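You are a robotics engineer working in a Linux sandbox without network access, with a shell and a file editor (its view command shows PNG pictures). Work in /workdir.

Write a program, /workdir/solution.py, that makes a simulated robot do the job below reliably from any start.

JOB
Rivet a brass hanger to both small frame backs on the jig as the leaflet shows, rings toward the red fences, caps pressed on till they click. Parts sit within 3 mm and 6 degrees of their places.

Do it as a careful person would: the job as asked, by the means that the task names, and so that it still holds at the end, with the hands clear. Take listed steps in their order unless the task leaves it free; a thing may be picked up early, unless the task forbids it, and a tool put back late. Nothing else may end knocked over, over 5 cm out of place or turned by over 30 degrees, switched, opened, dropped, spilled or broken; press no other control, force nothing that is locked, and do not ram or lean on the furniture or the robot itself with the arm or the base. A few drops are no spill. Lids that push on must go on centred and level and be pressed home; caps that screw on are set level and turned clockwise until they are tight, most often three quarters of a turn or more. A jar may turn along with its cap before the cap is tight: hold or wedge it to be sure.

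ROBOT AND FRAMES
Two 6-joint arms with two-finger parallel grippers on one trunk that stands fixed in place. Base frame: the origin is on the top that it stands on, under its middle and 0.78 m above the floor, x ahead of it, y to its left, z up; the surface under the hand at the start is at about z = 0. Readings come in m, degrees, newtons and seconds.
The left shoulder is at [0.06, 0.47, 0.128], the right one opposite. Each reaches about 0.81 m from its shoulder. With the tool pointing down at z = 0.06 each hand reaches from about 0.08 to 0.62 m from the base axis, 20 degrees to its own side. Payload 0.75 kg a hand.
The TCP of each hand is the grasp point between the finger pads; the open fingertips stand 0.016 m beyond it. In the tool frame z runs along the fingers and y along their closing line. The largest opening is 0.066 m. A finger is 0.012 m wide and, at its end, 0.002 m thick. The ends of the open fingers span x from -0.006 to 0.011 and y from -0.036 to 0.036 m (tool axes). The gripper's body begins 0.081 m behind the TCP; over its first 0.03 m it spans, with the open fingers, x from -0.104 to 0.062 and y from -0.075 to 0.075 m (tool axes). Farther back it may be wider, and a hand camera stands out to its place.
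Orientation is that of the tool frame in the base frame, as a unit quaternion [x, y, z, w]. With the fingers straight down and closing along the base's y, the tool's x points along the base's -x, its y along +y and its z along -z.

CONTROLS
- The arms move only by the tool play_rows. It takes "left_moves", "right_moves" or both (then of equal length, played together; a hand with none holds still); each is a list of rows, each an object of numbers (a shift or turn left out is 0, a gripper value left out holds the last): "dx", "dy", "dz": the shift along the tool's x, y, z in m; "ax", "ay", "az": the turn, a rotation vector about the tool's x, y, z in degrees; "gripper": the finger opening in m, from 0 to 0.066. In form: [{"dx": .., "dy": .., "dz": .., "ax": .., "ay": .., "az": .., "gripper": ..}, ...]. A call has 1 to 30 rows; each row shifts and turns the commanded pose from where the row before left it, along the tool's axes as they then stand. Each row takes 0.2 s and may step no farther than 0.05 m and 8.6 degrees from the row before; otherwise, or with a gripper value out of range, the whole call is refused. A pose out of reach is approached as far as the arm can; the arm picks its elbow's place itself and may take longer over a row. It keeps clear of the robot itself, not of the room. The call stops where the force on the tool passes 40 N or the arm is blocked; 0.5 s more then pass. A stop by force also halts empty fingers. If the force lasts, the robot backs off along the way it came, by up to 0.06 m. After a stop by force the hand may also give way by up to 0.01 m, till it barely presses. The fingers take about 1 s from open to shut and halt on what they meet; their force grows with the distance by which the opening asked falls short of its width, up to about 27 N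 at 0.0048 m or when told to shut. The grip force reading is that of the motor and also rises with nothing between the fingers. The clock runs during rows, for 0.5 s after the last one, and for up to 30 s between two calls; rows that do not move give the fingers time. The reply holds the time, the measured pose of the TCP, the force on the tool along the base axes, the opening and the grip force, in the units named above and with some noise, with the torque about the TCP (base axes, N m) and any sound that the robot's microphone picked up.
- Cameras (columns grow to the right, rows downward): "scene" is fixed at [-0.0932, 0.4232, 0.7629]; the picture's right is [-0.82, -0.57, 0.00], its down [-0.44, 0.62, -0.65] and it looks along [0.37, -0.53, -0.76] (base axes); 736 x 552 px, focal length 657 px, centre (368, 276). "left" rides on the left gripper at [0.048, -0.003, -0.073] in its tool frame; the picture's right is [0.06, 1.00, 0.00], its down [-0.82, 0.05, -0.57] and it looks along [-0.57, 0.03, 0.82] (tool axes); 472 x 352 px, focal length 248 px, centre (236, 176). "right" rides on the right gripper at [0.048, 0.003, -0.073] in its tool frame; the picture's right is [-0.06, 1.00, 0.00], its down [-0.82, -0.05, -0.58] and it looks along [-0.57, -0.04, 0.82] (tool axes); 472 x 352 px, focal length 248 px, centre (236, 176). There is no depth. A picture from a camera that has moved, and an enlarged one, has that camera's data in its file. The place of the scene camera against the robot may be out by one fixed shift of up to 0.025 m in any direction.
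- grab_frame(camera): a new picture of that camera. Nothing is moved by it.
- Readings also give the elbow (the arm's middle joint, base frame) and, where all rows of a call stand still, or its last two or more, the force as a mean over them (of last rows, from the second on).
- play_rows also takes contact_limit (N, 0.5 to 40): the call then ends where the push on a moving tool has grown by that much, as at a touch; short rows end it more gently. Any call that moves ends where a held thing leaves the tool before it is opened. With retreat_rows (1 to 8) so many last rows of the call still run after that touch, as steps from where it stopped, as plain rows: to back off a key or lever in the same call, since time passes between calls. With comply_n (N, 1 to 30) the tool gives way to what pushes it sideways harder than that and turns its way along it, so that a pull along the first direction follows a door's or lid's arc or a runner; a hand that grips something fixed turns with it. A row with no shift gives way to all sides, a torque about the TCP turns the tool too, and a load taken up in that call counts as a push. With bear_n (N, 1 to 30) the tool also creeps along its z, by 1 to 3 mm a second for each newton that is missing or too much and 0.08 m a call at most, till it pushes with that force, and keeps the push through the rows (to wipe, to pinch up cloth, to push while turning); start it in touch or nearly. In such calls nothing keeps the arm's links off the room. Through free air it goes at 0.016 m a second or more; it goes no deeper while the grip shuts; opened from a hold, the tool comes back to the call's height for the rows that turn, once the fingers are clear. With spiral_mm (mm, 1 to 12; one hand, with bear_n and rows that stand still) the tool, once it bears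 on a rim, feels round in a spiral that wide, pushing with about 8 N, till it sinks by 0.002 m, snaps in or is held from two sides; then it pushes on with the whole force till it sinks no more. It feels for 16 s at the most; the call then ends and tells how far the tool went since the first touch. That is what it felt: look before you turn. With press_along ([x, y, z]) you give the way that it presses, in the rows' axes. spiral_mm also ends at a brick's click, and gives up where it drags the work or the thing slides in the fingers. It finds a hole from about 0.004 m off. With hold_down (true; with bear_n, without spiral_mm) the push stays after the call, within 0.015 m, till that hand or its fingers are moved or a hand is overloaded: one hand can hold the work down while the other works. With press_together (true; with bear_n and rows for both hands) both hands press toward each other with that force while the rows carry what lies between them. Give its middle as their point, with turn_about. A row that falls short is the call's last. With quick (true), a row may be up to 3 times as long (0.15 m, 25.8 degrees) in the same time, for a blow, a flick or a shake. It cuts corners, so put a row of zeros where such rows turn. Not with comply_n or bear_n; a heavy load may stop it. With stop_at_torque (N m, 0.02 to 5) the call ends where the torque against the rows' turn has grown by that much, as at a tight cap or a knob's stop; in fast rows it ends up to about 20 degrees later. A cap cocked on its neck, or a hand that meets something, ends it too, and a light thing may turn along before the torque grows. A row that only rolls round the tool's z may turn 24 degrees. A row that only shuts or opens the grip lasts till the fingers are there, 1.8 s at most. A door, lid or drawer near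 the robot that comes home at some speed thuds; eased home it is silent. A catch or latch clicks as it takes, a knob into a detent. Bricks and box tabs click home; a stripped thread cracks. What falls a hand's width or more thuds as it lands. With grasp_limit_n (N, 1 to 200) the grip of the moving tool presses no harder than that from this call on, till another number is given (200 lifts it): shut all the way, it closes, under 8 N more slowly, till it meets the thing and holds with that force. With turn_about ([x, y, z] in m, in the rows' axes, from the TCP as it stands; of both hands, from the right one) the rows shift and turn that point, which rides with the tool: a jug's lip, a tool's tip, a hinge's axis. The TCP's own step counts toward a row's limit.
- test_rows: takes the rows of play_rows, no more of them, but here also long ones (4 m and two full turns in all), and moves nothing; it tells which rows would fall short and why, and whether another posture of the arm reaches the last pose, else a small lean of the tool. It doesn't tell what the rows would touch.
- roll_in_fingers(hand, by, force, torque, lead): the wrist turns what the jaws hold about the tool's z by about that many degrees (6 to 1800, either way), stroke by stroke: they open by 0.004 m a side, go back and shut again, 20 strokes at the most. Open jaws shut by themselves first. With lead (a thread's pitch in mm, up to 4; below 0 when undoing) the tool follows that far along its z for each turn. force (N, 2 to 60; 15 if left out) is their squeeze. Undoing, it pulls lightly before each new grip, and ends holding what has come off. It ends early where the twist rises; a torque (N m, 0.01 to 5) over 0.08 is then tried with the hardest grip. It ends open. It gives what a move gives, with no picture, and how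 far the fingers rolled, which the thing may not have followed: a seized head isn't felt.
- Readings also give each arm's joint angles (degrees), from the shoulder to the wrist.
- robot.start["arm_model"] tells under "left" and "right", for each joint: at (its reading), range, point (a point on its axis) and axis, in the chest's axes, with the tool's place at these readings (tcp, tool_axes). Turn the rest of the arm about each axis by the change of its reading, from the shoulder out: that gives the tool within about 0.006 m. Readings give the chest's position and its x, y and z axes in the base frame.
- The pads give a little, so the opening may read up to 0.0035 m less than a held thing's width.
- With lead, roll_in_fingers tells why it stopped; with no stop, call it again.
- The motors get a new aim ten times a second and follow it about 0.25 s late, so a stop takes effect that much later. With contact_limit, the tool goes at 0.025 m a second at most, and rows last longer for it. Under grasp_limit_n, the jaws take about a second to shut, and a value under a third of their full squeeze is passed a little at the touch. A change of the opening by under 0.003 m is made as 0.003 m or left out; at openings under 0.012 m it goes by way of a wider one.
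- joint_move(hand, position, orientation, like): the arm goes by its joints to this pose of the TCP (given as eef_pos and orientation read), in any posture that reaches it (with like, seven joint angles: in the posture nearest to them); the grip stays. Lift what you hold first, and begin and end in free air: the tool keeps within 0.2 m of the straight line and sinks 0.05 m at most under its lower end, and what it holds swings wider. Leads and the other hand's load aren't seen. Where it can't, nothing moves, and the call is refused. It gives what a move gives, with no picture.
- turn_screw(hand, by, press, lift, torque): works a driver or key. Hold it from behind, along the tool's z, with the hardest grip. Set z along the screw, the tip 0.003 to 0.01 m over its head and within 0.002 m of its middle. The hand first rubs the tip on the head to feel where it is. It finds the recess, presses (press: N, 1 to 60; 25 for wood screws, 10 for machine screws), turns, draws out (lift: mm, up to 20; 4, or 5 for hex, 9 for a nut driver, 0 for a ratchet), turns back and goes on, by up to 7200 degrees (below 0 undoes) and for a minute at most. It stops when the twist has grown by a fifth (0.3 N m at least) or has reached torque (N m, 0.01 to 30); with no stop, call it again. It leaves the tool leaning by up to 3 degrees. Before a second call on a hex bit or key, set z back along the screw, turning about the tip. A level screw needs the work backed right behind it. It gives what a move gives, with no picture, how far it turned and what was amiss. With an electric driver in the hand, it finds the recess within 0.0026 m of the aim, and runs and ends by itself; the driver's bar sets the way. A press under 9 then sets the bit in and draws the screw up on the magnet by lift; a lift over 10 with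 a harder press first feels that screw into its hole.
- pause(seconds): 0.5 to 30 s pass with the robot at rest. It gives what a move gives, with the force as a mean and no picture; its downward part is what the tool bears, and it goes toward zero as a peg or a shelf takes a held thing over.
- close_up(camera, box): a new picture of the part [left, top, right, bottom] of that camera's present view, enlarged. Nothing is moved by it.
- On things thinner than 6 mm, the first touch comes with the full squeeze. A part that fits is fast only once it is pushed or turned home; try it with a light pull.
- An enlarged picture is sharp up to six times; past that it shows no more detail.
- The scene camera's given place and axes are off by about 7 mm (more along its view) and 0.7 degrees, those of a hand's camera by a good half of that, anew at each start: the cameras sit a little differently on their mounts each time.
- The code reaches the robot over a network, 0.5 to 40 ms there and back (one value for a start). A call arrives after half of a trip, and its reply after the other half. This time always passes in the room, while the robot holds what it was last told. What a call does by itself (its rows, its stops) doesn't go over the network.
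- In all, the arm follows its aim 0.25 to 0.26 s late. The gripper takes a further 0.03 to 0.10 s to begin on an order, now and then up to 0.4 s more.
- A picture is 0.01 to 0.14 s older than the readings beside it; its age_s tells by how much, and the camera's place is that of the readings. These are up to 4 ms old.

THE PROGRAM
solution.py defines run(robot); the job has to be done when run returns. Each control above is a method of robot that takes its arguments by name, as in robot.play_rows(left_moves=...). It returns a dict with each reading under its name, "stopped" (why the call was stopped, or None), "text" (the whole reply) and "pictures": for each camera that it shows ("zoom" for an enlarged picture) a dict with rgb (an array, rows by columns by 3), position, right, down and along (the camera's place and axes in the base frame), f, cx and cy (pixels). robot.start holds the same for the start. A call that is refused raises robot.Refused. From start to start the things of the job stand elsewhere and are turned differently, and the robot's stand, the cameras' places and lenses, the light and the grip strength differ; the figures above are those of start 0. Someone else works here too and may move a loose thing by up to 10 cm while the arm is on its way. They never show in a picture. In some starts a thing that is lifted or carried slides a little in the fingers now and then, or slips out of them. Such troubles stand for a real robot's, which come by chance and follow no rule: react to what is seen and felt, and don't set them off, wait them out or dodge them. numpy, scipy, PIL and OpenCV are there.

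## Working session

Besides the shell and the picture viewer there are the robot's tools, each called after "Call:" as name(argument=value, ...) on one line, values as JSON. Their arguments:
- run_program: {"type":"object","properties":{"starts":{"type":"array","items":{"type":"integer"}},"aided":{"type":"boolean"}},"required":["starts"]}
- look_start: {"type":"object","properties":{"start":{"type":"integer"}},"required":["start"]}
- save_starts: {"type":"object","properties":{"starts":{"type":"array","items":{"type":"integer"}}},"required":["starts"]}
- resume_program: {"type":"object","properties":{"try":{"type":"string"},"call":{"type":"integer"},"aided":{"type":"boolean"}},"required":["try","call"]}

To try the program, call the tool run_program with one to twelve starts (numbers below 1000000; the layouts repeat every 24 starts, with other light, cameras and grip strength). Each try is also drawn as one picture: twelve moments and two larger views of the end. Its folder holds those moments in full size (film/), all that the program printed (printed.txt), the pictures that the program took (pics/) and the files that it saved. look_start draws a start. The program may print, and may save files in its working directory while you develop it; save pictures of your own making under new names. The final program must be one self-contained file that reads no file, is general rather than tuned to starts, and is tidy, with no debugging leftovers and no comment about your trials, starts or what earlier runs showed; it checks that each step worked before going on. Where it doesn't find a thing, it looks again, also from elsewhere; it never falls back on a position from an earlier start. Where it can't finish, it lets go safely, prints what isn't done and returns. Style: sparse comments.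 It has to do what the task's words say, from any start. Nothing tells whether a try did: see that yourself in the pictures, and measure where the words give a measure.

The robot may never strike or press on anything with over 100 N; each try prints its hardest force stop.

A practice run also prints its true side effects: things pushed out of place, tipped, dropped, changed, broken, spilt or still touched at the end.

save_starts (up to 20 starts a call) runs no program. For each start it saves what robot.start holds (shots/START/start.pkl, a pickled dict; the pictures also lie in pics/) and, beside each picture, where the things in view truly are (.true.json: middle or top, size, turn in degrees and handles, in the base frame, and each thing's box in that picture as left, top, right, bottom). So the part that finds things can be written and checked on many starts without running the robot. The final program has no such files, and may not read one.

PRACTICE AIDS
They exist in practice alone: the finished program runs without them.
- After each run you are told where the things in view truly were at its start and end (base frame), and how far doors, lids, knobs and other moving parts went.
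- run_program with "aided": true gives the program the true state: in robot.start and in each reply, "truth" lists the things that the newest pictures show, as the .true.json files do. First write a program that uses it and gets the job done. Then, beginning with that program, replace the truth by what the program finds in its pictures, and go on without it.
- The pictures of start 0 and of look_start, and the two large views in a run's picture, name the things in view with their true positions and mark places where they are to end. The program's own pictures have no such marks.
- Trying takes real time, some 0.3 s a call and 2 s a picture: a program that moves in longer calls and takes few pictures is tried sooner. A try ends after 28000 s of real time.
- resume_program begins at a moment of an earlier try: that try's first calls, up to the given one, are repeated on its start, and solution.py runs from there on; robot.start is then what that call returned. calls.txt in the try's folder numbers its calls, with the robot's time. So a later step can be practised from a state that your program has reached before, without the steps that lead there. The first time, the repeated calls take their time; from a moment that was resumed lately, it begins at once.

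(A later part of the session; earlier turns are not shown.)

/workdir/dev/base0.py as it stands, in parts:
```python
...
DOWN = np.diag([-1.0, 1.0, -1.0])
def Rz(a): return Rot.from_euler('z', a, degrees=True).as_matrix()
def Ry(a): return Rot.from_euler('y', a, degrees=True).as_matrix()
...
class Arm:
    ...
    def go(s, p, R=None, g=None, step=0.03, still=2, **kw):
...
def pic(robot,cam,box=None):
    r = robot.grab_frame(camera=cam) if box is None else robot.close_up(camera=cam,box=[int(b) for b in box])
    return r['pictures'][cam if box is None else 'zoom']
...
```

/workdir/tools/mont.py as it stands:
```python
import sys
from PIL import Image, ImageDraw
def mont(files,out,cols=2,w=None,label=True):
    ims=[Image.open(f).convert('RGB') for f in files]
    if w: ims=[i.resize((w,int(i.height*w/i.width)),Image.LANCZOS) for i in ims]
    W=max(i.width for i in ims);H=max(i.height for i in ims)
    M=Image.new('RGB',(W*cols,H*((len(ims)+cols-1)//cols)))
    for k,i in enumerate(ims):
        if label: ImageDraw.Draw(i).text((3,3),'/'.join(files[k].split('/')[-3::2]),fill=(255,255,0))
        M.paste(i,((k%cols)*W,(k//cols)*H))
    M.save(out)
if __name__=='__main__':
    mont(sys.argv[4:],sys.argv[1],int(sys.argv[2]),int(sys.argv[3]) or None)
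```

```bash
cd /workdir; head -32 runs/005_start1/printed.txt | cut -c1-150; ls runs/005_start1/pics/*.png; P=runs/005_start1/pics; python3 tools/mont.py /tmp/a.png 3 560 $(ls $P/*.png | grep -v 000_)
```

```text
left cmd [0.3  0.35 0.3 ] err mm [ 2.  -1.3 -0.7] rot [-0.11  0.11  0.  ] f [ 4.9  -2.87  3.29] w 0.0661 q [ 26.5 -15.3   0.   92.5   0.2 102.8  26.5]
right cmd [ 0.325 -0.12   0.15 ] err mm [ 0.3  1.8 -5.6] rot [-0.46  0.69 -0.23] f [6.49 7.97 0.68] w 0.0661 q [52.9 17.7  0.  82.2  0.3 81.  53. ]
right cmd [ 0.325 -0.12   0.15 ] err mm [ 0.2  1.6 -5.5] rot [-0.46  0.69 -0.23] f [5.89 8.36 0.99] w 0.0661 q [52.9 17.7  0.  82.2  0.3 81.  52.9]
right cmd [ 0.325 -0.12   0.15 ] err mm [ 0.2  1.5 -5.4] rot [-0.46  0.69 -0.23] f [5.59 7.69 0.93] w 0.0661 q [52.9 17.6  0.  82.3  0.3 80.9 52.9]
right cmd [ 0.326 -0.12   0.15 ] err mm [-0.8  1.6 -5.4] rot [-0.46  0.57 -0.11] f [5.7  7.85 1.44] w 0.0661 q [52.9 17.6  0.  82.3  0.3 80.9 52.9]
right cmd [ 0.327 -0.12   0.15 ] err mm [-0.8  0.9 -5.3] rot [-0.34  0.57 -0.11] f [ 3.29  4.41 -0.43] w 0.0661 q [52.7 17.6  0.  82.3  0.3 80.9 52.7]
right cmd [ 0.328 -0.12   0.15 ] err mm [-1.7  0.9 -5.1] rot [-0.34  0.57 -0.11] f [ 2.15  3.6  -0.42] w 0.0661 q [52.7 17.5  0.  82.3  0.3 80.9 52.7]
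right cmd [ 0.329 -0.12   0.15 ] err mm [-1.9 -0.1 -4.7] rot [-0.34  0.57 -0.11] f [ 0.06  0.74 -1.57] w 0.0661 q [52.5 17.5  0.  82.3  0.3 80.9 52.6]
right cmd [ 0.33 -0.12  0.15] err mm [-2.8  0.  -4.5] rot [-0.34  0.57 -0.11] f [-0.74 -0.17 -2.4 ] w 0.0661 q [52.5 17.5  0.  82.3  0.3 80.9 52.5]
right cmd [ 0.33  -0.119  0.15 ] err mm [-2.4 -0.5 -3.9] rot [-0.23  0.46 -0.11] f [-2.81 -3.1  -3.43] w 0.0661 q [52.5 17.5  0.  82.1  0.3 80.9 52.5]
right cmd [ 0.33  -0.118  0.15 ] err mm [-1.9 -0.9 -2.9] rot [-0.11  0.46 -0.11] f [-3.11 -3.96 -3.32] w 0.0661 q [52.5 17.5  0.  82.   0.3 80.9 52.5]
right cmd [ 0.33  -0.117  0.15 ] err mm [-1.7 -1.4 -1.5] rot [ 0.    0.34 -0.11] f [-3.74 -5.   -2.98] w 0.0661 q [52.5 17.5  0.  81.7  0.3 81.  52.5]
right cmd [ 0.33  -0.116  0.15 ] err mm [-1.2 -1.4 -0.1] rot [ 0.23  0.23 -0.11] f [-4.06 -6.01 -2.8 ] w 0.0661 q [52.5 17.5  0.  81.4  0.3 81.1 52.5]
right cmd [ 0.33  -0.115  0.15 ] err mm [-0.3 -1.7  1. ] rot [ 0.34  0.11 -0.11] f [-5.13 -6.74 -2.59] w 0.0661 q [52.5 17.5  0.  81.2  0.3 81.1 52.5]
right cmd [ 0.33  -0.115  0.151] err mm [-0.3 -1.7  1. ] rot [ 0.34  0.11 -0.11] f [-4.85 -6.88 -2.55] w 0.0661 q [52.5 17.6  0.  81.   0.3 81.3 52.6]
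right cmd [ 0.33  -0.115  0.152] err mm [-0.4 -1.4  0.4] rot [ 0.34  0.11 -0.11] f [-5.07 -6.77 -2.55] w 0.0661 q [52.5 17.6  0.  80.8  0.3 81.5 52.6]
right cmd [ 0.33  -0.115  0.153] err mm [-0.5 -1.5 -0.4] rot [ 0.23  0.23 -0.11] f [-4.75 -6.59 -3.03] w 0.0661 q [52.5 17.6  0.  80.8  0.3 81.6 52.6]
right cmd [ 0.33  -0.115  0.154] err mm [-0.8 -2.1 -1. ] rot [ 0.11  0.34 -0.11] f [-3.94 -5.99 -2.89] w 0.0661 q [52.5 17.6  0.  80.7  0.3 81.9 52.6]
right cmd [ 0.33  -0.115  0.155] err mm [-0.7 -2.1 -1.1] rot [ 0.11  0.34 -0.11] f [-3.93 -5.6  -3.33] w 0.0661 q [52.5 17.6  0.  80.5  0.3 82.1 52.6]
right cmd [ 0.329 -0.115  0.155] err mm [ 0.3 -1.9 -0.9] rot [ 0.11  0.34 -0.11] f [-3.51 -4.54 -2.53] w 0.0661 q [52.5 17.6  0.  80.4  0.3 82.1 52.6]
right cmd [ 0.328 -0.115  0.155] err mm [ 0.4 -1.  -0.8] rot [ 0.11  0.34 -0.11] f [-1.02 -2.35 -0.99] w 0.0661 q [52.7 17.6  0.  80.4  0.3 82.1 52.7]
right cmd [ 0.327 -0.115  0.155] err mm [ 1.4 -1.  -0.7] rot [ 0.11  0.34 -0.23] f [0.97 0.79 0.42] w 0.0661 q [52.7 17.6  0.  80.4  0.3 82.1 52.8]
right cmd [ 0.326 -0.115  0.155] err mm [ 1.2 -0.5 -0.5] rot [ 0.11  0.34 -0.11] f [ 0.79  1.22 -0.05] w 0.0661 q [52.8 17.6  0.  80.4  0.3 82.1 52.9]
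right cmd [ 0.325 -0.115  0.155] err mm [ 2.  -0.5 -0.6] rot [ 0.11  0.34 -0.11] f [3.64 4.59 1.4 ] w 0.0661 q [52.9 17.6  0.  80.5  0.3 82.1 52.9]
right cmd [ 0.325 -0.116  0.155] err mm [ 1.2 -0.2 -2.2] rot [-0.11  0.46 -0.11] f [4.9  5.93 2.06] w 0.0661 q [52.9 17.6  0.  80.7  0.3 82.1 53. ]
right cmd [ 0.325 -0.117  0.155] err mm [ 1.   0.5 -2.7] rot [-0.23  0.46 -0.11] f [5.05 6.54 1.71] w 0.0661 q [52.9 17.6  0.  80.9  0.3 82.  53. ]
right cmd [ 0.325 -0.118  0.155] err mm [ 0.4  0.9 -4. ] rot [-0.34  0.57 -0.11] f [5.21 7.19 1.86] w 0.0661 q [52.9 17.5  0.  81.2  0.3 82.  53. ]
right cmd [ 0.325 -0.119  0.155] err mm [ 0.1  1.5 -4.5] rot [-0.46  0.69 -0.11] f [5.7  7.96 1.52] w 0.0661 q [52.9 17.5  0.  81.3  0.3 81.9 52.9]
right cmd [ 0.325 -0.12   0.155] err mm [-0.3  1.8 -5.3] rot [-0.46  0.69 -0.11] f [5.74 8.07 1.03] w 0.0661 q [52.9 17.5  0.  81.6  0.3 81.8 52.9]
right cmd [ 0.325 -0.12   0.154] err mm [-0.3  1.7 -4.6] rot [-0.46  0.69 -0.11] f [5.5  7.49 1.11] w 0.0661 q [52.9 17.4  0.  81.8  0.3 81.6 52.9]
right cmd [ 0.325 -0.12   0.153] err mm [-0.3  1.7 -3.6] rot [-0.34  0.69 -0.11] f [5.15 6.84 1.42] w 0.0661 q [52.9 17.3  0.  81.8  0.3 81.5 52.9]
right cmd [ 0.325 -0.12   0.152] err mm [-0.1  1.8 -3. ] rot [-0.23  0.57 -0.11] f [5.07 7.42 1.4 ] w 0.0661 q [52.9 17.3  0.  81.9  0.3 81.3 52.9]
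runs/005_start1/pics/000_left.png
runs/005_start1/pics/000_right.png
runs/005_start1/pics/000_scene.png
runs/005_start1/pics/006_right.png
runs/005_start1/pics/007_zoom.png
runs/005_start1/pics/045_right.png
runs/005_start1/pics/046_zoom.png
runs/005_start1/pics/048_right.png
runs/005_start1/pics/049_zoom.png
runs/005_start1/pics/050_zoom.png
runs/005_start1/pics/053_right.png
runs/005_start1/pics/054_zoom.png
runs/005_start1/pics/056_right.png
runs/005_start1/pics/057_zoom.png
```

View /tmp/a.png

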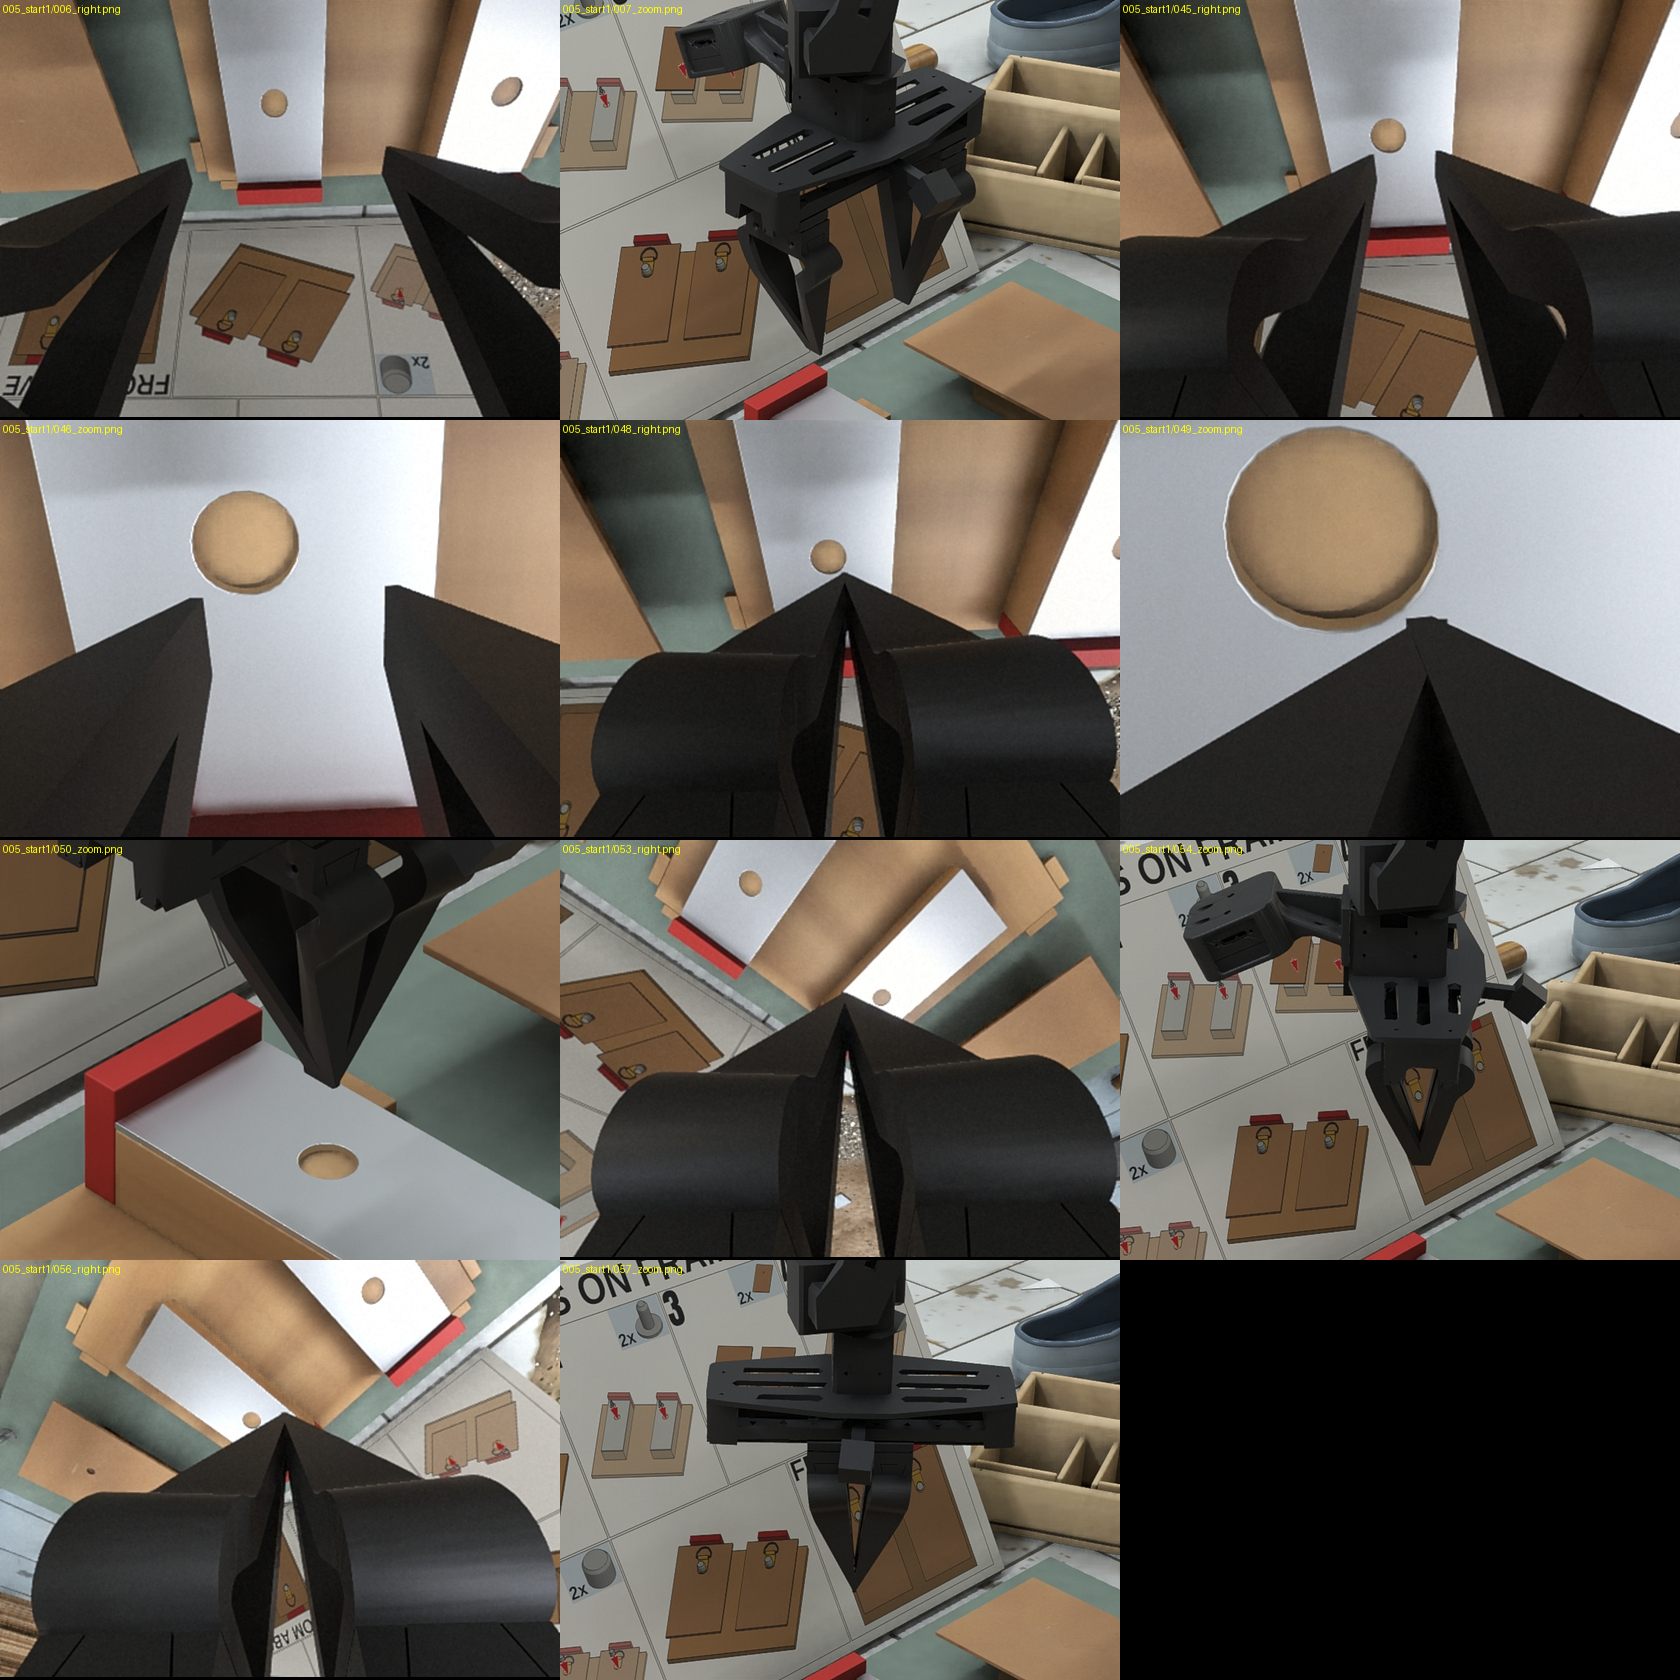

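```bash
cd /workdir; cat > tools/c.py <<'EOF'
import json, numpy as np, cv2
from PIL import Image
from scipy.spatial.transform import Rotation as Rot
from scipy.optimize import least_squares
np.set_printoptions(precision=4, suppress=True, linewidth=160)
def load(path):
    path=path.replace('.png','')
    c=json.load(open(path+'.json'))
    for k in('position','right','down','along'): c[k]=np.array(c[k])
    c['rgb']=np.array(Image.open(path+'.png').convert('RGB')); return c
def proj(c,P):
    d=np.asarray(P,float)-c['position']; z=d@c['along']
    return np.stack([c['cx']+c['f']*(d@c['right'])/z, c['cy']+c['f']*(d@c['down'])/z],-1)
def ray(c,uv):
    uv=np.asarray(uv,float)
    return ((uv[...,:1]-c['cx'])*c['right']+(uv[...,1:]-c['cy'])*c['down'])/c['f']+c['along']
def back(c,uv,z):
    d=ray(c,uv); return c['position']+d*((z-c['position'][2])/d[...,2:])
def moved(c,x):
    R=Rot.from_rotvec(x[3:6]).as_matrix(); c=dict(c); c['position']=c['position']+x[:3]
    for k in('right','down','along'): c[k]=R@c[k]
    return c
EOF
python3 -c "
import sys; sys.path.insert(0,'tools')
from c import *
c=load('runs/004_start1/pics/008_zoom')
for n,uv,z in [('Lfl',(90,232),.048),('Lnl',(310,388),.048),('Lnr',(396,328),.048),('Lfr',(175,181),.048),('Lp',(203,252),.048),('Rfl',(281,122),.048),('Rnl',(501,256),.048),('Rnr',(577,206),.048),('Rp',(389,141),.048),('b nl',(335,519),.02),('b nr',(679,265),.02),('b fl',(33,283),.02),('f',(73,201),.058),('f',(160,154),.058),('f',(175,162),.058),('f',(87,212),.058),('plate R fl',(439,32),.051),('plate R nl',(707,174),.051),('hole',(686,92),.051),('plate L nr',(250,492),.051),('anv bottom',(310,429),.02),('pl',(187,252),.048),('pr',(219,252),.048)]:
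    print(n,back(c,uv,z))
c=load('runs/004_start1/pics/009_zoom')
for n,uv,z in [('peg top',(391,353),.03),('hole l',(367,369),.0255),('hole r',(418,369),.0255),('post near l',(409,478),.012),('post near r',(464,446),.012),('post far l',(237,262),.024),('post far r',(289,228),.024),('barrel l',(258,308),.028),('barrel r',(364,243),.028),('ring tip',(222,200),.027)]:
    print(n,back(c,uv,z))
"

```

```text
Lfl [0.378  0.0169 0.048 ]
Lnl [0.2268 0.0178 0.048 ]
Lnr [ 0.2273 -0.0382  0.048 ]
Lfr [ 0.3795 -0.0397  0.048 ]
Lp [ 0.3286 -0.012   0.048 ]
Rfl [ 0.3786 -0.1131  0.048 ]
Rnl [ 0.2273 -0.1117  0.048 ]
Rnr [ 0.2263 -0.1679  0.048 ]
Rp [ 0.3279 -0.1412  0.048 ]
b nl [0.1831 0.046  0.02  ]
b nr [ 0.1819 -0.1967  0.02  ]
b fl [0.3946 0.0413 0.02  ]
f [0.3922 0.015  0.058 ]
f [ 0.3914 -0.0407  0.058 ]
f [ 0.3812 -0.0416  0.058 ]
f [0.3808 0.0156 0.058 ]
plate R fl [ 0.3756 -0.2325  0.051 ]
plate R nl [ 0.195  -0.2317  0.051 ]
hole [ 0.2453 -0.2829  0.051 ]
plate L nr [0.1982 0.0814 0.051 ]
anv bottom [0.2287 0.0154 0.02  ]
pl [ 0.3339 -0.0065  0.048 ]
pr [ 0.3233 -0.0175  0.048 ]
peg top [0.2711 0.2296 0.03  ]
hole l [0.2746 0.232  0.0255]
hole r [0.2694 0.2267 0.0255]
post near l [0.264 0.234 0.012]
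post near r [0.2632 0.2248 0.012 ]
post far l [0.3065 0.2339 0.024 ]
post far r [0.3066 0.2245 0.024 ]
barrel l [0.2934 0.238  0.028 ]
barrel r [0.2929 0.2197 0.028 ]
ring tip [0.3158 0.2299 0.027 ]
```

```bash
cd /workdir; for i in 046_zoom 049_zoom 045_right 048_right; do cat runs/005_start1/pics/$i.json; echo; python3 -c "
from PIL import Image; print(Image.open('runs/005_start1/pics/$i.png').size)"; done; cat runs/005_start1/calls.txt | tail -22 | tr '\n' ';'; python3 -c "import cv2, scipy, numpy; print(cv2.__version__, scipy.__version__, numpy.__version__)"; pip list 2>/dev/null | head -30
```

```text
{"position": [0.2765, -0.1169, 0.1686], "right": [0.063, 0.9979, 0.011], "down": [0.8139, -0.0577, 0.5781], "along": [0.5775, -0.0274, -0.816], "f": 740.2, "cx": 236.0, "cy": 286.4, "age_s": 0.107}
(472, 352)
{"position": [0.2763, -0.1169, 0.1673], "right": [0.0633, 0.9979, 0.0113], "down": [0.8138, -0.0582, 0.5781], "along": [0.5776, -0.0274, -0.8159], "f": 1455.8, "cx": 236.0, "cy": 445.9, "age_s": 0.108}
(472, 352)
{"position": [0.2765, -0.1169, 0.1686], "right": [0.063, 0.9979, 0.011], "down": [0.8139, -0.0577, 0.5781], "along": [0.5775, -0.0274, -0.816], "f": 248.1, "cx": 236.0, "cy": 176.0, "age_s": 0.097}
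(472, 352)
{"position": [0.2763, -0.1169, 0.1674], "right": [0.0633, 0.9979, 0.0113], "down": [0.8138, -0.0582, 0.5781], "along": [0.5776, -0.0274, -0.8159], "f": 248.1, "cx": 236.0, "cy": 176.0, "age_s": 0.098}
(472, 352)
28 30.0 s play_rows;29 31.1 s play_rows;30 32.2 s play_rows;31 33.3 s play_rows;32 34.4 s play_rows;33 35.5 s play_rows;34 36.7 s play_rows;35 37.8 s play_rows;36 38.9 s play_rows;37 40.2 s play_rows;38 40.2 s grab_frame;39 40.2 s close_up;40 42.3 s play_rows;41 42.3 s grab_frame;42 42.3 s close_up;43 42.3 s close_up;44 44.5 s play_rows;45 44.5 s grab_frame;46 44.5 s close_up;47 47.8 s play_rows;48 47.8 s grab_frame;49 47.8 s close_up;4.12.0 1.16.1 2.3.5
```

```bash
cd /workdir; python3 tools/mont.py /tmp/a.png 4 400 $(for s in 2 3 4 5 6 7 8 9 10 11 12 13 14 15 16 17; do echo shots/$s/pics/000_right.png; done)
```

```text
(no output)
```

View /tmp/a.png

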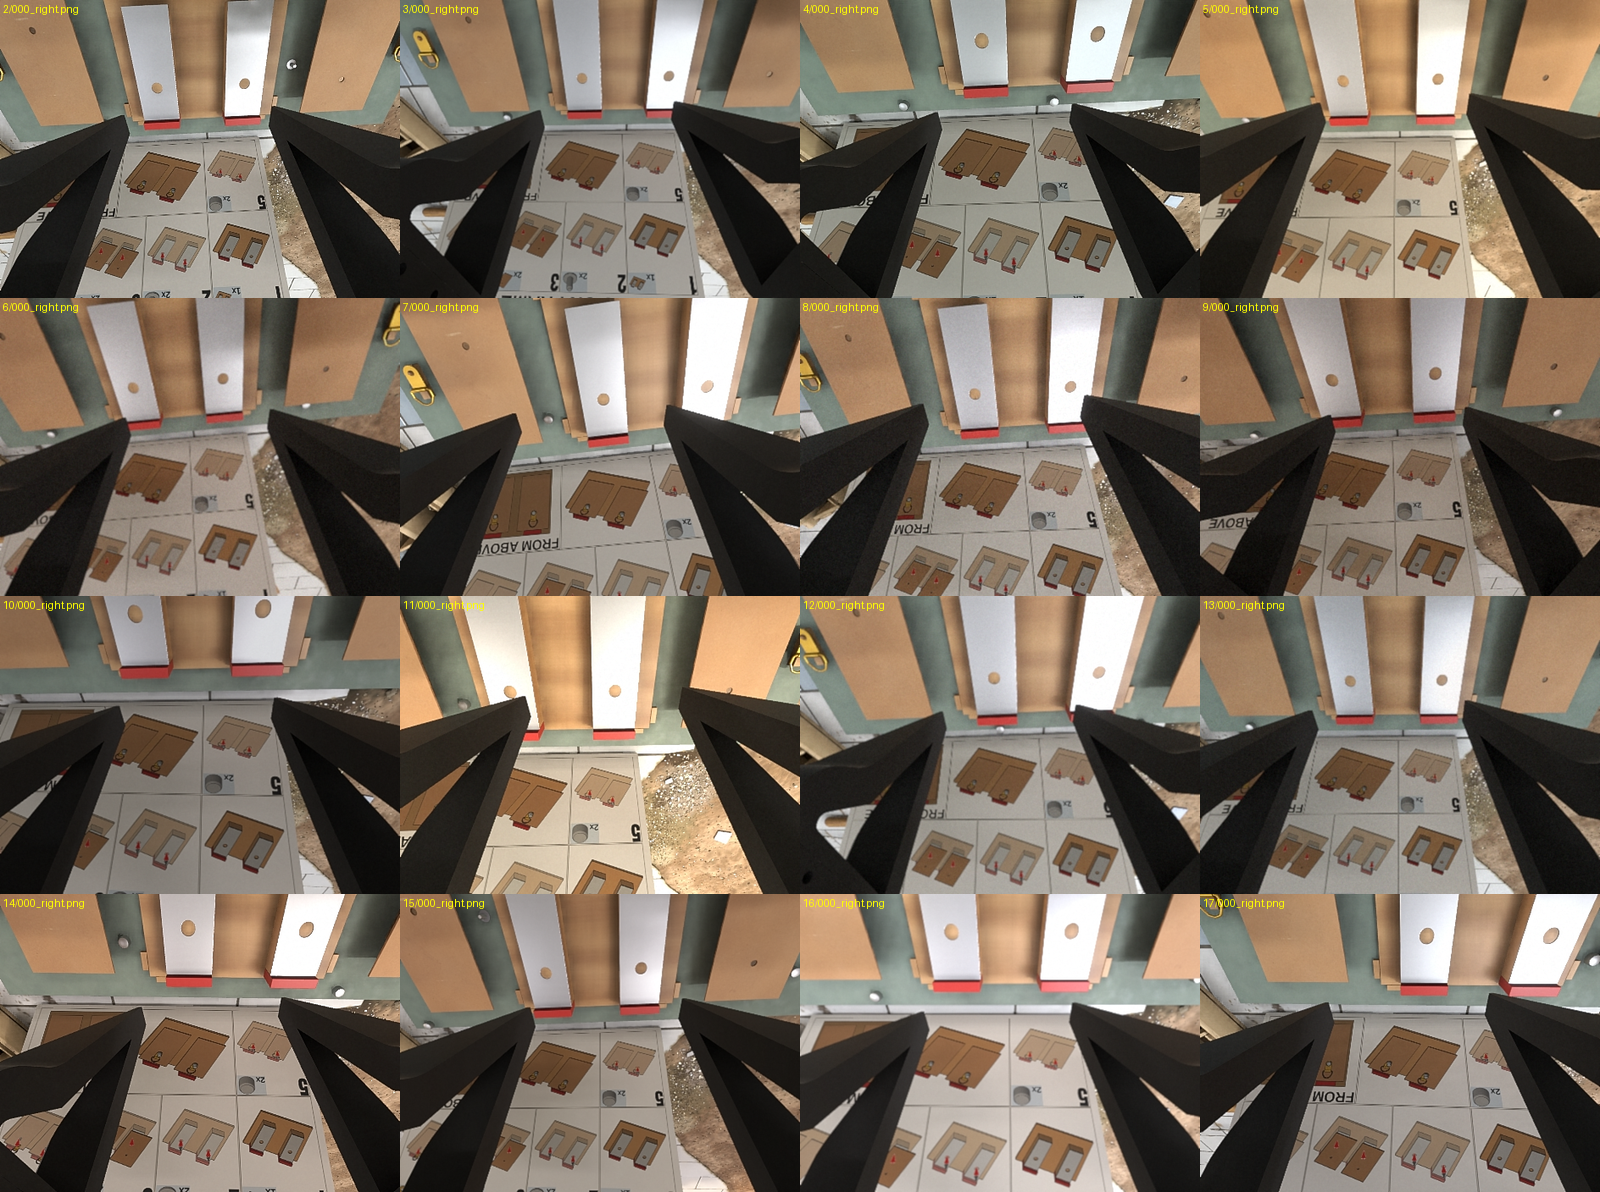

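```bash
cd /workdir; cat dev/base0.py > solution.py; cat >> solution.py <<'EOF'
def tool(yaw,tilt=0,roll=0):
    return Rz(yaw)@Ry(-tilt)@DOWN@Rz(roll)
def run(robot):
    L,R=Arm(robot,'left'),Arm(robot,'right')
    data=[]
    def shot(A):
        c=pic(robot,A.side)
        zs=[pic(robot,A.side,[118,0,354,176])]
        data.append(dict(side=A.side,q=A.q,p=A.p,R=A.R,cp=A.cp,cR=A.cR,f=A.f,pics=[c]+zs))
    L.go([0.3,0.35,0.3],DOWN)
    for A,s in ((R,-1),(L,1)):
        for p,o in (([0.285,-0.06,0.25],(0,0,0)),([0.285,-0.06,0.25],(0,0,60)),([0.285,-0.06,0.25],(0,0,-60)),([0.285,-0.06,0.25],(0,0,0)),
                    ([0.285,-0.06,0.18],(0,0,0)),([0.30,-0.125,0.12],(0,0,0)),([0.30,0.005,0.12],(0,0,0)),([0.30,0.005,0.08],(0,0,0)),
                    ([0.27,-0.06+s*0.1,0.2],(0,0,0)),([0.27,-0.06+s*0.2,0.22],(-s*90,0,0)),([0.27,-0.06+s*0.1,0.2],(-s*50,25,0)),
                    ([0.25,-0.06+s*0.08,0.16],(-s*50,50,0)),([0.25,-0.06+s*0.1,0.16],(-s*50,50,90*s)),([0.23,-0.06+s*0.12,0.15],(-s*50,75,90*s)),
                    ([0.25,-0.06+s*0.08,0.16],(-s*50,50,0)),([0.285,-0.06,0.25],(0,0,0))):
            A.go(p,tool(*o)); shot(A)
        A.go([0.3,s*0.35,0.3],DOWN)
    pickle.dump((data,robot.start['arm_model']),open('cal.pkl','wb'))
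EOF
```

```text
(no output)
```

Call:
run_program(starts=[1,7])

```text
start 1: the program ran to its end; ended at 85 s after 99 calls; force stops 0; side effects: none; picture: runs/006_start1/film.png
truly, at the start (base frame, m): press rivet middle [0.339, 0.313, 0.007], turned -129.0 degrees; small frame back middle [0.285, 0.145, 0.05], turned -90.0 degrees; brass hanger middle [0.284, 0.242, 0.027], turned -90.0 degrees; press rivet middle [0.162, -0.315, 0.019], turned 125.0 degrees; small frame back middle [0.285, -0.265, 0.05], turned 90.0 degrees; brass hanger middle [0.283, -0.362, 0.027], turned -90.0 degrees; rivet cap middle [0.442, 0.225, -0.002], turned 89.0 degrees; riveting jig middle [0.285, -0.06, 0.035], turned -90.0 degrees; riveting board middle [0.285, -0.06, 0.024], turned -90.0 degrees; rubber stamp middle [0.21, 0.34, 0.039], turned -75.0 degrees; tile shard middle [0.391, 0.403, -0.004], turned -90.0 degrees; mortar lump middle [0.445, 0.409, -0.002], turned -90.0 degrees; mortar lump middle [0.397, 0.474, 0.004], turned -90.0 degrees; mortar crumb middle [0.437, 0.202, -0.004], turned -101.0 degrees; riveting leaflet middle [0.54, -0.16, 0.133], turned -90.0 degrees; ink pad middle [0.24, 0.49, 0.008], turned -90.0 degrees
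truly, at the end (base frame, m): press rivet middle [0.339, 0.313, 0.007], turned -129.0 degrees; small frame back middle [0.285, 0.145, 0.05], turned -90.0 degrees; brass hanger middle [0.284, 0.242, 0.027], turned -90.0 degrees; press rivet middle [0.162, -0.315, 0.019], turned 125.0 degrees; small frame back middle [0.285, -0.265, 0.05], turned 90.0 degrees; brass hanger middle [0.283, -0.362, 0.027], turned -90.0 degrees; rivet cap middle [0.442, 0.225, -0.002], turned 89.0 degrees; rivet cap middle [0.37, -0.331, 0.017], turned -117.0 degrees; rubber stamp middle [0.21, 0.34, 0.039], turned -75.0 degrees; tile shard middle [0.391, 0.403, -0.004], turned -90.0 degrees; wooden caddy middle [0.48, -0.523, 0.033], turned -66.0 degrees; riveting leaflet middle [0.54, -0.16, 0.133], turned -90.0 degrees; picture hanger middle [0.519, -0.46, 0.017], turned -90.0 degrees; picture hanger middle [0.5, -0.486, 0.014], turned 161.0 degrees; picture hanger middle [0.525, -0.48, 0.01], turned -138.0 degrees; riveting jig middle [0.285, -0.06, 0.035], turned -90.0 degrees
 f [-2.   4.2 -1. ] w 0.0661 q [ 63.5  44.2   0.   14.2  -0.6 121.8  62.9]
left cmd [ 0.285 -0.06   0.25 ] err mm [ 3.3 76.1 -1.2] rot [1.24 0.08 0.25] f [ 0.75 -1.78 -1.28] w 0.0661 q [ 63.5  42.7   0.   19.3  -0.6 119.2   3.3]
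left cmd [ 0.285 -0.06   0.25 ] err mm [ 3.2 76.6  4.3] rot [ 0.84 -0.31 -0.25] f [ 0.97 -2.5   1.28] w 0.0661 q [ 63.5  42.9   0.   17.7  -0.7 119.9 122.9]
left cmd [ 0.285 -0.06   0.25 ] err mm [ 3.5 75.1 -3.3] rot [1.38 0.11 0.23] f [ 2.11 -4.66  0.15] w 0.0661 q [ 63.5  42.9   0.   19.4  -0.5 119.   63.4]
left cmd [ 0.285 -0.06   0.18 ] err mm [ 3.5 76.2 -3.1] rot [1.38 0.11 0.  ] f [  5.98 -13.4    3.28] w 0.0661 q [63.5 33.2  0.  51.  -0.5 97.1 63.4]
left cmd [ 0.3   -0.125  0.12 ] err mm [ 6.1 79.4  7.3] rot [ 0.46 -0.34  0.  ] f [-2.5   5.8  -0.66] w 0.0661 q [ 64.7  57.8   0.   14.8  -0.5 107.6  64.5]
left cmd [0.3   0.005 0.12 ] err mm [ 4.  77.5  0.1] rot [1.15 0.23 0.11] f [ 5.23 -8.6   0.78] w 0.0661 q [58.  22.1  0.  80.1 -0.4 78.8 58.1]
left cmd [0.3   0.005 0.08 ] err mm [ 4.2 77.3 12.9] rot [-0.11 -0.57  0.11] f [ 0.52 -1.54  2.67] w 0.0661 q [58.  22.6  0.  84.7 -0.4 72.3 58.1]
left cmd [0.27 0.04 0.2 ] err mm [ 4.1 78.9 -2. ] rot [1.38 0.23 0.  ] f [ 0.22 -0.2  -3.54] w 0.0661 q [58.8 11.1  0.  81.5 -0.4 88.8 58.8]
left cmd [0.27 0.14 0.22] err mm [ 4.3 75.7  6.8] rot [ 0.41 -0.24  0.16] f [ 4.22 -5.69  1.74] w 0.0661 q [ 50.2  -5.    0.   96.   -0.5  89.1 -39.7]
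left cmd [0.27 0.04 0.2 ] err mm [ 3.1 79.2 12. ] rot [ 0.09 -0.54 -0.09] f [ 1.21 -2.1   2.92] w 0.0661 q [ 61.2  -5.7   0.  103.4  -6.1  57.7  13.2]
left cmd [0.25 0.02 0.16] err mm [ 4.9 78.1  6.6] rot [ 0.88 -0.21  0.2 ] f [ 2.02 -5.81 -0.17] w 0.0661 q [ 69.6  -9.7   0.  127.  -46.8  21.5  57.3]
left cmd [0.25 0.04 0.16] err mm [ 3.4 76.9  7.5] rot [ 0.42 -0.33 -0.05] f [ 1.64 -6.18 -0.25] w 0.0661 q [ 68.3 -13.4   0.  130.7 -45.6  20.2 -34.5]
left cmd [0.23 0.06 0.15] err mm [ 4.5 78.3 12.3] rot [ 0.06 -0.52  0.04] f [ 0.84 -0.67  2.57] w 0.0661 q [  74.7  -13.7    0.   151.  -139.3   38.5   62.3]
left cmd [0.25 0.02 0.16] err mm [ 1.6 81.8  6.9] rot [ 0.54 -0.55 -0.05] f [-2.06  4.67 -0.64] w 0.0661 q [ 69.9 -10.8   0.  128.3 -48.   21.1  58.5]
left cmd [ 0.285 -0.06   0.25 ] err mm [ 2.2 77.7  8.9] rot [ 0.46 -0.46 -0.34] f [-3.55  7.03 -3.24] w 0.0661 q [ 63.5  42.5   0.   17.6  -0.5 120.1  62.9]
left cmd [0.3  0.35 0.3 ] err mm [ 5.4 78.7  8.9] rot [-0.34 -0.11  0.11] f [ 5.16 -0.87  3.65] w 0.0661 q [  9.3 -19.    0.   94.    0.3 104.9   9.4]

start 7: the program ran to its end; ended at 87 s after 99 calls; force stops 0; side effects: none; picture: runs/006_start7/film.png
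truly, at the start (base frame, m): press rivet middle [0.197, 0.021, 0.019], turned 74.0 degrees; small frame back middle [0.335, 0.145, 0.05], turned -90.0 degrees; brass hanger middle [0.334, 0.242, 0.027], turned -90.0 degrees; press rivet middle [0.201, -0.099, 0.019], turned -51.0 degrees; small frame back middle [0.335, -0.265, 0.05], turned 90.0 degrees; brass hanger middle [0.333, -0.362, 0.027], turned -90.0 degrees; rivet cap middle [0.484, 0.087, 0.005], turned -95.0 degrees; rivet cap middle [0.405, -0.208, 0.017], turned 82.0 degrees; riveting jig middle [0.335, -0.06, 0.035], turned -90.0 degrees; riveting board middle [0.335, -0.06, 0.024], turned -90.0 degrees; riveting leaflet middle [0.59, -0.16, 0.133], turned -90.0 degrees; rubber stamp middle [0.26, 0.34, 0.039], turned -75.0 degrees; mortar crumb middle [0.487, 0.209, -0.004], turned -90.0 degrees; tile shard middle [0.562, 0.117, -0.004], turned -90.0 degrees; tile shard middle [0.441, 0.403, -0.004], turned -90.0 degrees; split rivet middle [0.468, -0.485, 0.012], turned -136.0 degrees
truly, at the end (base frame, m): press rivet middle [0.197, 0.021, 0.019], turned 74.0 degrees; small frame back middle [0.335, 0.145, 0.05], turned -90.0 degrees; brass hanger middle [0.334, 0.242, 0.027], turned -90.0 degrees; press rivet middle [0.201, -0.099, 0.019], turned -51.0 degrees; small frame back middle [0.335, -0.265, 0.05], turned 90.0 degrees; brass hanger middle [0.333, -0.362, 0.027], turned -90.0 degrees; rivet cap middle [0.484, 0.087, 0.005], turned -95.0 degrees; rivet cap middle [0.405, -0.208, 0.017], turned 82.0 degrees; rubber stamp middle [0.26, 0.34, 0.039], turned -75.0 degrees; ink pad middle [0.29, 0.49, 0.008], turned -90.0 degrees; tile shard middle [0.441, 0.403, -0.004], turned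 -90.0 degrees; mortar lump middle [0.447, 0.474, 0.004], turned -90.0 degrees; split rivet middle [0.45, -0.492, 0.015], turned 66.0 degrees; split rivet middle [0.453, -0.5, 0.012], turned -124.0 degrees; split rivet middle [0.472, -0.497, 0.014], turned 159.0 degrees; split rivet middle [0.464, -0.516, 0.014], turned -159.0 degrees
-0.11] f [-3.7  7.7 -3.8] w 0.0661 q [ 63.4  42.4   0.   17.8  -0.1 119.6  63.2]
left cmd [ 0.285 -0.06   0.25 ] err mm [ 4.4 74.1 -2.5] rot [1.04 0.19 0.25] f [ 3.04 -5.6  -0.58] w 0.0661 q [ 63.4  44.    0.   17.1  -0.2 119.9   3.6]
left cmd [ 0.285 -0.06   0.25 ] err mm [ 3.4 74.7 -2. ] rot [1.16 0.28 0.1 ] f [ 4.2  -7.85  1.91] w 0.0661 q [ 63.5  42.9   0.   19.3  -0.3 118.9 123.4]
left cmd [ 0.285 -0.06   0.25 ] err mm [ 2.9 74.8  4.2] rot [0.46 0.   0.34] f [ 0.71 -1.27  0.63] w 0.0661 q [ 63.5  45.1   0.   13.5  -0.3 121.9  63.6]
left cmd [ 0.285 -0.06   0.18 ] err mm [ 3.7 73.8 -1.2] rot [1.15 0.23 0.23] f [  7.3  -14.04   3.94] w 0.0661 q [63.5 33.7  0.  49.8 -0.2 97.6 63.6]
left cmd [ 0.3   -0.125  0.12 ] err mm [ 2.3 79.6 13.1] rot [ 0.11 -0.34  0.  ] f [-2.8  6.7 -0.8] w 0.0661 q [ 64.9  56.4   0.   16.5  -0.3 107.1  64.8]
left cmd [0.3   0.005 0.12 ] err mm [ 0.7 78.8  5.3] rot [0.8  0.23 0.11] f [ 5.28 -8.75  0.44] w 0.0661 q [58.2 21.3  0.  80.4 -0.2 79.2 58.3]
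left cmd [0.3   0.005 0.08 ] err mm [ 2.3 77.3 18.3] rot [-0.46 -0.57  0.  ] f [ 0.48 -1.42  2.67] w 0.0661 q [58.1 21.9  0.  84.8 -0.2 72.5 58.1]
left cmd [0.27 0.04 0.2 ] err mm [ 1.2 81.   1.8] rot [1.03 0.34 0.11] f [ 0.65 -0.5  -3.98] w 0.0661 q [59.  10.2  0.  82.  -0.2 88.9 59. ]
left cmd [0.27 0.14 0.22] err mm [ 1.6 77.9 11.6] rot [-0.    0.16 -0.  ] f [ 4.63 -6.16  1.76] w 0.0661 q [ 50.   -5.7   0.   95.9   0.   89.8 -40.1]
left cmd [0.27 0.04 0.2 ] err mm [ 1.  80.2 17.8] rot [-0.73 -0.28  0.07] f [ 1.36 -1.51  3.04] w 0.0661 q [ 61.2  -6.5   0.  103.2  -5.4  58.1  13.1]
left cmd [0.25 0.02 0.16] err mm [ 3.  80.9 11. ] rot [ 0.47 -0.01  0.35] f [ 2.33 -6.11 -0.24] w 0.0661 q [ 69.7 -10.9   0.  127.3 -45.5  21.8  56.4]
left cmd [0.25 0.04 0.16] err mm [ 1.  79.8 12. ] rot [ 0.33 -0.36 -0.06] f [ 2.33 -6.26 -0.45] w 0.0661 q [ 68.5 -14.6   0.  130.9 -44.   20.9 -36.3]
left cmd [0.23 0.06 0.15] err mm [ 0.6 79.6 18.4] rot [-0.66 -0.49 -0.18] f [ 0.87 -0.65  3.47] w 0.0661 q [  75.7  -15.1    0.   151.1 -137.7   38.5   61.1]
left cmd [0.25 0.02 0.16] err mm [-0.6 84.  12.4] rot [ 0.06 -0.27  0.1 ] f [-2.14  5.01 -0.86] w 0.0661 q [ 70.1 -11.9   0.  128.3 -46.4  21.7  57.4]
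left cmd [ 0.285 -0.06   0.25 ] err mm [ 0.6 80.9 16. ] rot [-0.23 -0.34 -0.23] f [-3.87  7.37 -3.92] w 0.0661 q [ 63.4  41.1   0.   18.8  -0.3 119.8  63. ]
left cmd [0.3  0.35 0.3 ] err mm [ 1.7 82.9 10.9] rot [-0.92 -0.11  0.  ] f [ 5.25 -1.12  3.81] w 0.0661 q [  8.  -19.8   0.   94.3   0.9 105.3   8.2]
```

```bash
cd /workdir; ls runs/006_start1; head -22 runs/006_start1/printed.txt | cut -c1-140
```

```text
cal.pkl
calls.txt
film
film.png
pics
printed.txt
solution.py
left cmd [0.3  0.35 0.3 ] err mm [ 1.9 -1.8 -0.5] rot [ 0.    0.11 -0.11] f [ 4.85 -2.85  3.02] w 0.0661 q [ 26.7 -15.2   0.   92.4   0.1 10
right cmd [ 0.285 -0.06   0.25 ] err mm [-0.8  3.1 -6.9] rot [-0.92  0.57  0.23] f [ 6.66 12.35  5.28] w 0.0661 q [ 61.5  25.2   0.   51.5  
right cmd [ 0.285 -0.06   0.25 ] err mm [-0.3  2.8 -6.7] rot [-0.84  0.61  0.25] f [ 5.89 11.58  5.3 ] w 0.0661 q [ 61.4  25.2   0.   51.6  
right cmd [ 0.285 -0.06   0.25 ] err mm [-0.4  2.6 -6.4] rot [-0.7   0.52  0.  ] f [ 5.66 10.7   4.45] w 0.0661 q [ 61.4  25.1   0.   51.7  
right cmd [ 0.285 -0.06   0.25 ] err mm [-0.6  2.2 -6.8] rot [-0.69  0.46  0.34] f [ 5.68 10.44  4.26] w 0.0661 q [ 61.4  24.8   0.   52.1  
right cmd [ 0.285 -0.06   0.18 ] err mm [-0.2  1.8 -6.3] rot [-0.69  0.46  0.23] f [ 5.81 10.24  2.17] w 0.0661 q [61.3 23.1  0.  68.3  0.2 
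right cmd [ 0.3   -0.125  0.12 ] err mm [-0.6  1.8 -5. ] rot [-0.46  0.46  0.  ] f [ 5.11  7.61 -0.01] w 0.0661 q [55.3 15.3  0.  91.6  0.2 
right cmd [0.3   0.005 0.12 ] err mm [-1.  -1.5  1.9] rot [0.23 0.11 0.11] f [ -5.02 -10.05  -2.33] w 0.0661 q [63.2 37.5  0.  54.   0.2 88.
right cmd [0.3   0.005 0.08 ] err mm [-0.2  0.2  6.9] rot [ 0.57 -0.23  0.  ] f [0.89 1.68 2.78] w 0.0661 q [63.2 38.4  0.  59.2  0.2 81.9 6
right cmd [ 0.27 -0.16  0.2 ] err mm [ 0.7  2.6 -2.9] rot [ 0.11  0.11 -0.11] f [4.34 6.67 1.17] w 0.0661 q [55.9  3.6  0.  91.5  0.2 85.  5
right cmd [ 0.27 -0.26  0.22] err mm [ 0.6  1.6 -0.1] rot [ 0.32 -0.   -0.16] f [4.25 5.39 1.79] w 0.0661 q [ 45.  -11.5   0.  104.3   0.2  
right cmd [ 0.27 -0.16  0.2 ] err mm [-0.9 -0.9  3.7] rot [0.56 0.04 0.01] f [1.73 2.08 2.88] w 0.0661 q [ 57.5 -12.7   0.  112.1  -3.5  55.
right cmd [ 0.25 -0.14  0.16] err mm [0.1 0.1 0.1] rot [-0.12 -0.02 -0.19] f [ 2.02  5.64 -0.21] w 0.0661 q [ 66.8 -17.1   0.  135.7 -45.9  
right cmd [ 0.25 -0.16  0.16] err mm [-1.2  0.6 -0.4] rot [-0.13  0.17  0.19] f [ 1.54  5.05 -0.5 ] w 0.0661 q [ 64.8 -20.8   0.  138.9 -41.
right cmd [ 0.23 -0.18  0.15] err mm [0.7 0.2 5.1] rot [ 0.53 -0.3  -0.04] f [0.78 0.6  3.9 ] w 0.0661 q [  72.2  -20.3    0.   159.1 -144.2
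right cmd [ 0.25 -0.14  0.16] err mm [-2.3 -3.6 -0.5] rot [-0.03  0.02 -0.15] f [-2.97 -4.4  -0.76] w 0.0661 q [ 66.9 -17.9   0.  136.6 -46.
right cmd [ 0.285 -0.06   0.25 ] err mm [-2.5 -1.   1.7] rot [0.23 0.   0.34] f [-4.73 -8.3  -5.02] w 0.0661 q [ 61.4  23.4   0.   52.7   0.
right cmd [ 0.3  -0.35  0.3 ] err mm [ 2.1  0.8 -1.1] rot [0.69 0.23 0.  ] f [4.89 2.42 3.56] w 0.0661 q [ 26.  -15.5   0.   92.9   0.8 102.
left cmd [ 0.285 -0.06   0.25 ] err mm [ 2.6 77.1  8.9] rot [ 0.34 -0.46 -0.34] f [-2.   4.2 -1. ] w 0.0661 q [ 63.5  44.2   0.   14.2  -0.6
left cmd [ 0.285 -0.06   0.25 ] err mm [ 3.3 76.1 -1.2] rot [1.24 0.08 0.25] f [ 0.75 -1.78 -1.28] w 0.0661 q [ 63.5  42.7   0.   19.3  -0.6
left cmd [ 0.285 -0.06   0.25 ] err mm [ 3.2 76.6  4.3] rot [ 0.84 -0.31 -0.25] f [ 0.97 -2.5   1.28] w 0.0661 q [ 63.5  42.9   0.   17.7  -
left cmd [ 0.285 -0.06   0.25 ] err mm [ 3.5 75.1 -3.3] rot [1.38 0.11 0.23] f [ 2.11 -4.66  0.15] w 0.0661 q [ 63.5  42.9   0.   19.4  -0.5
```

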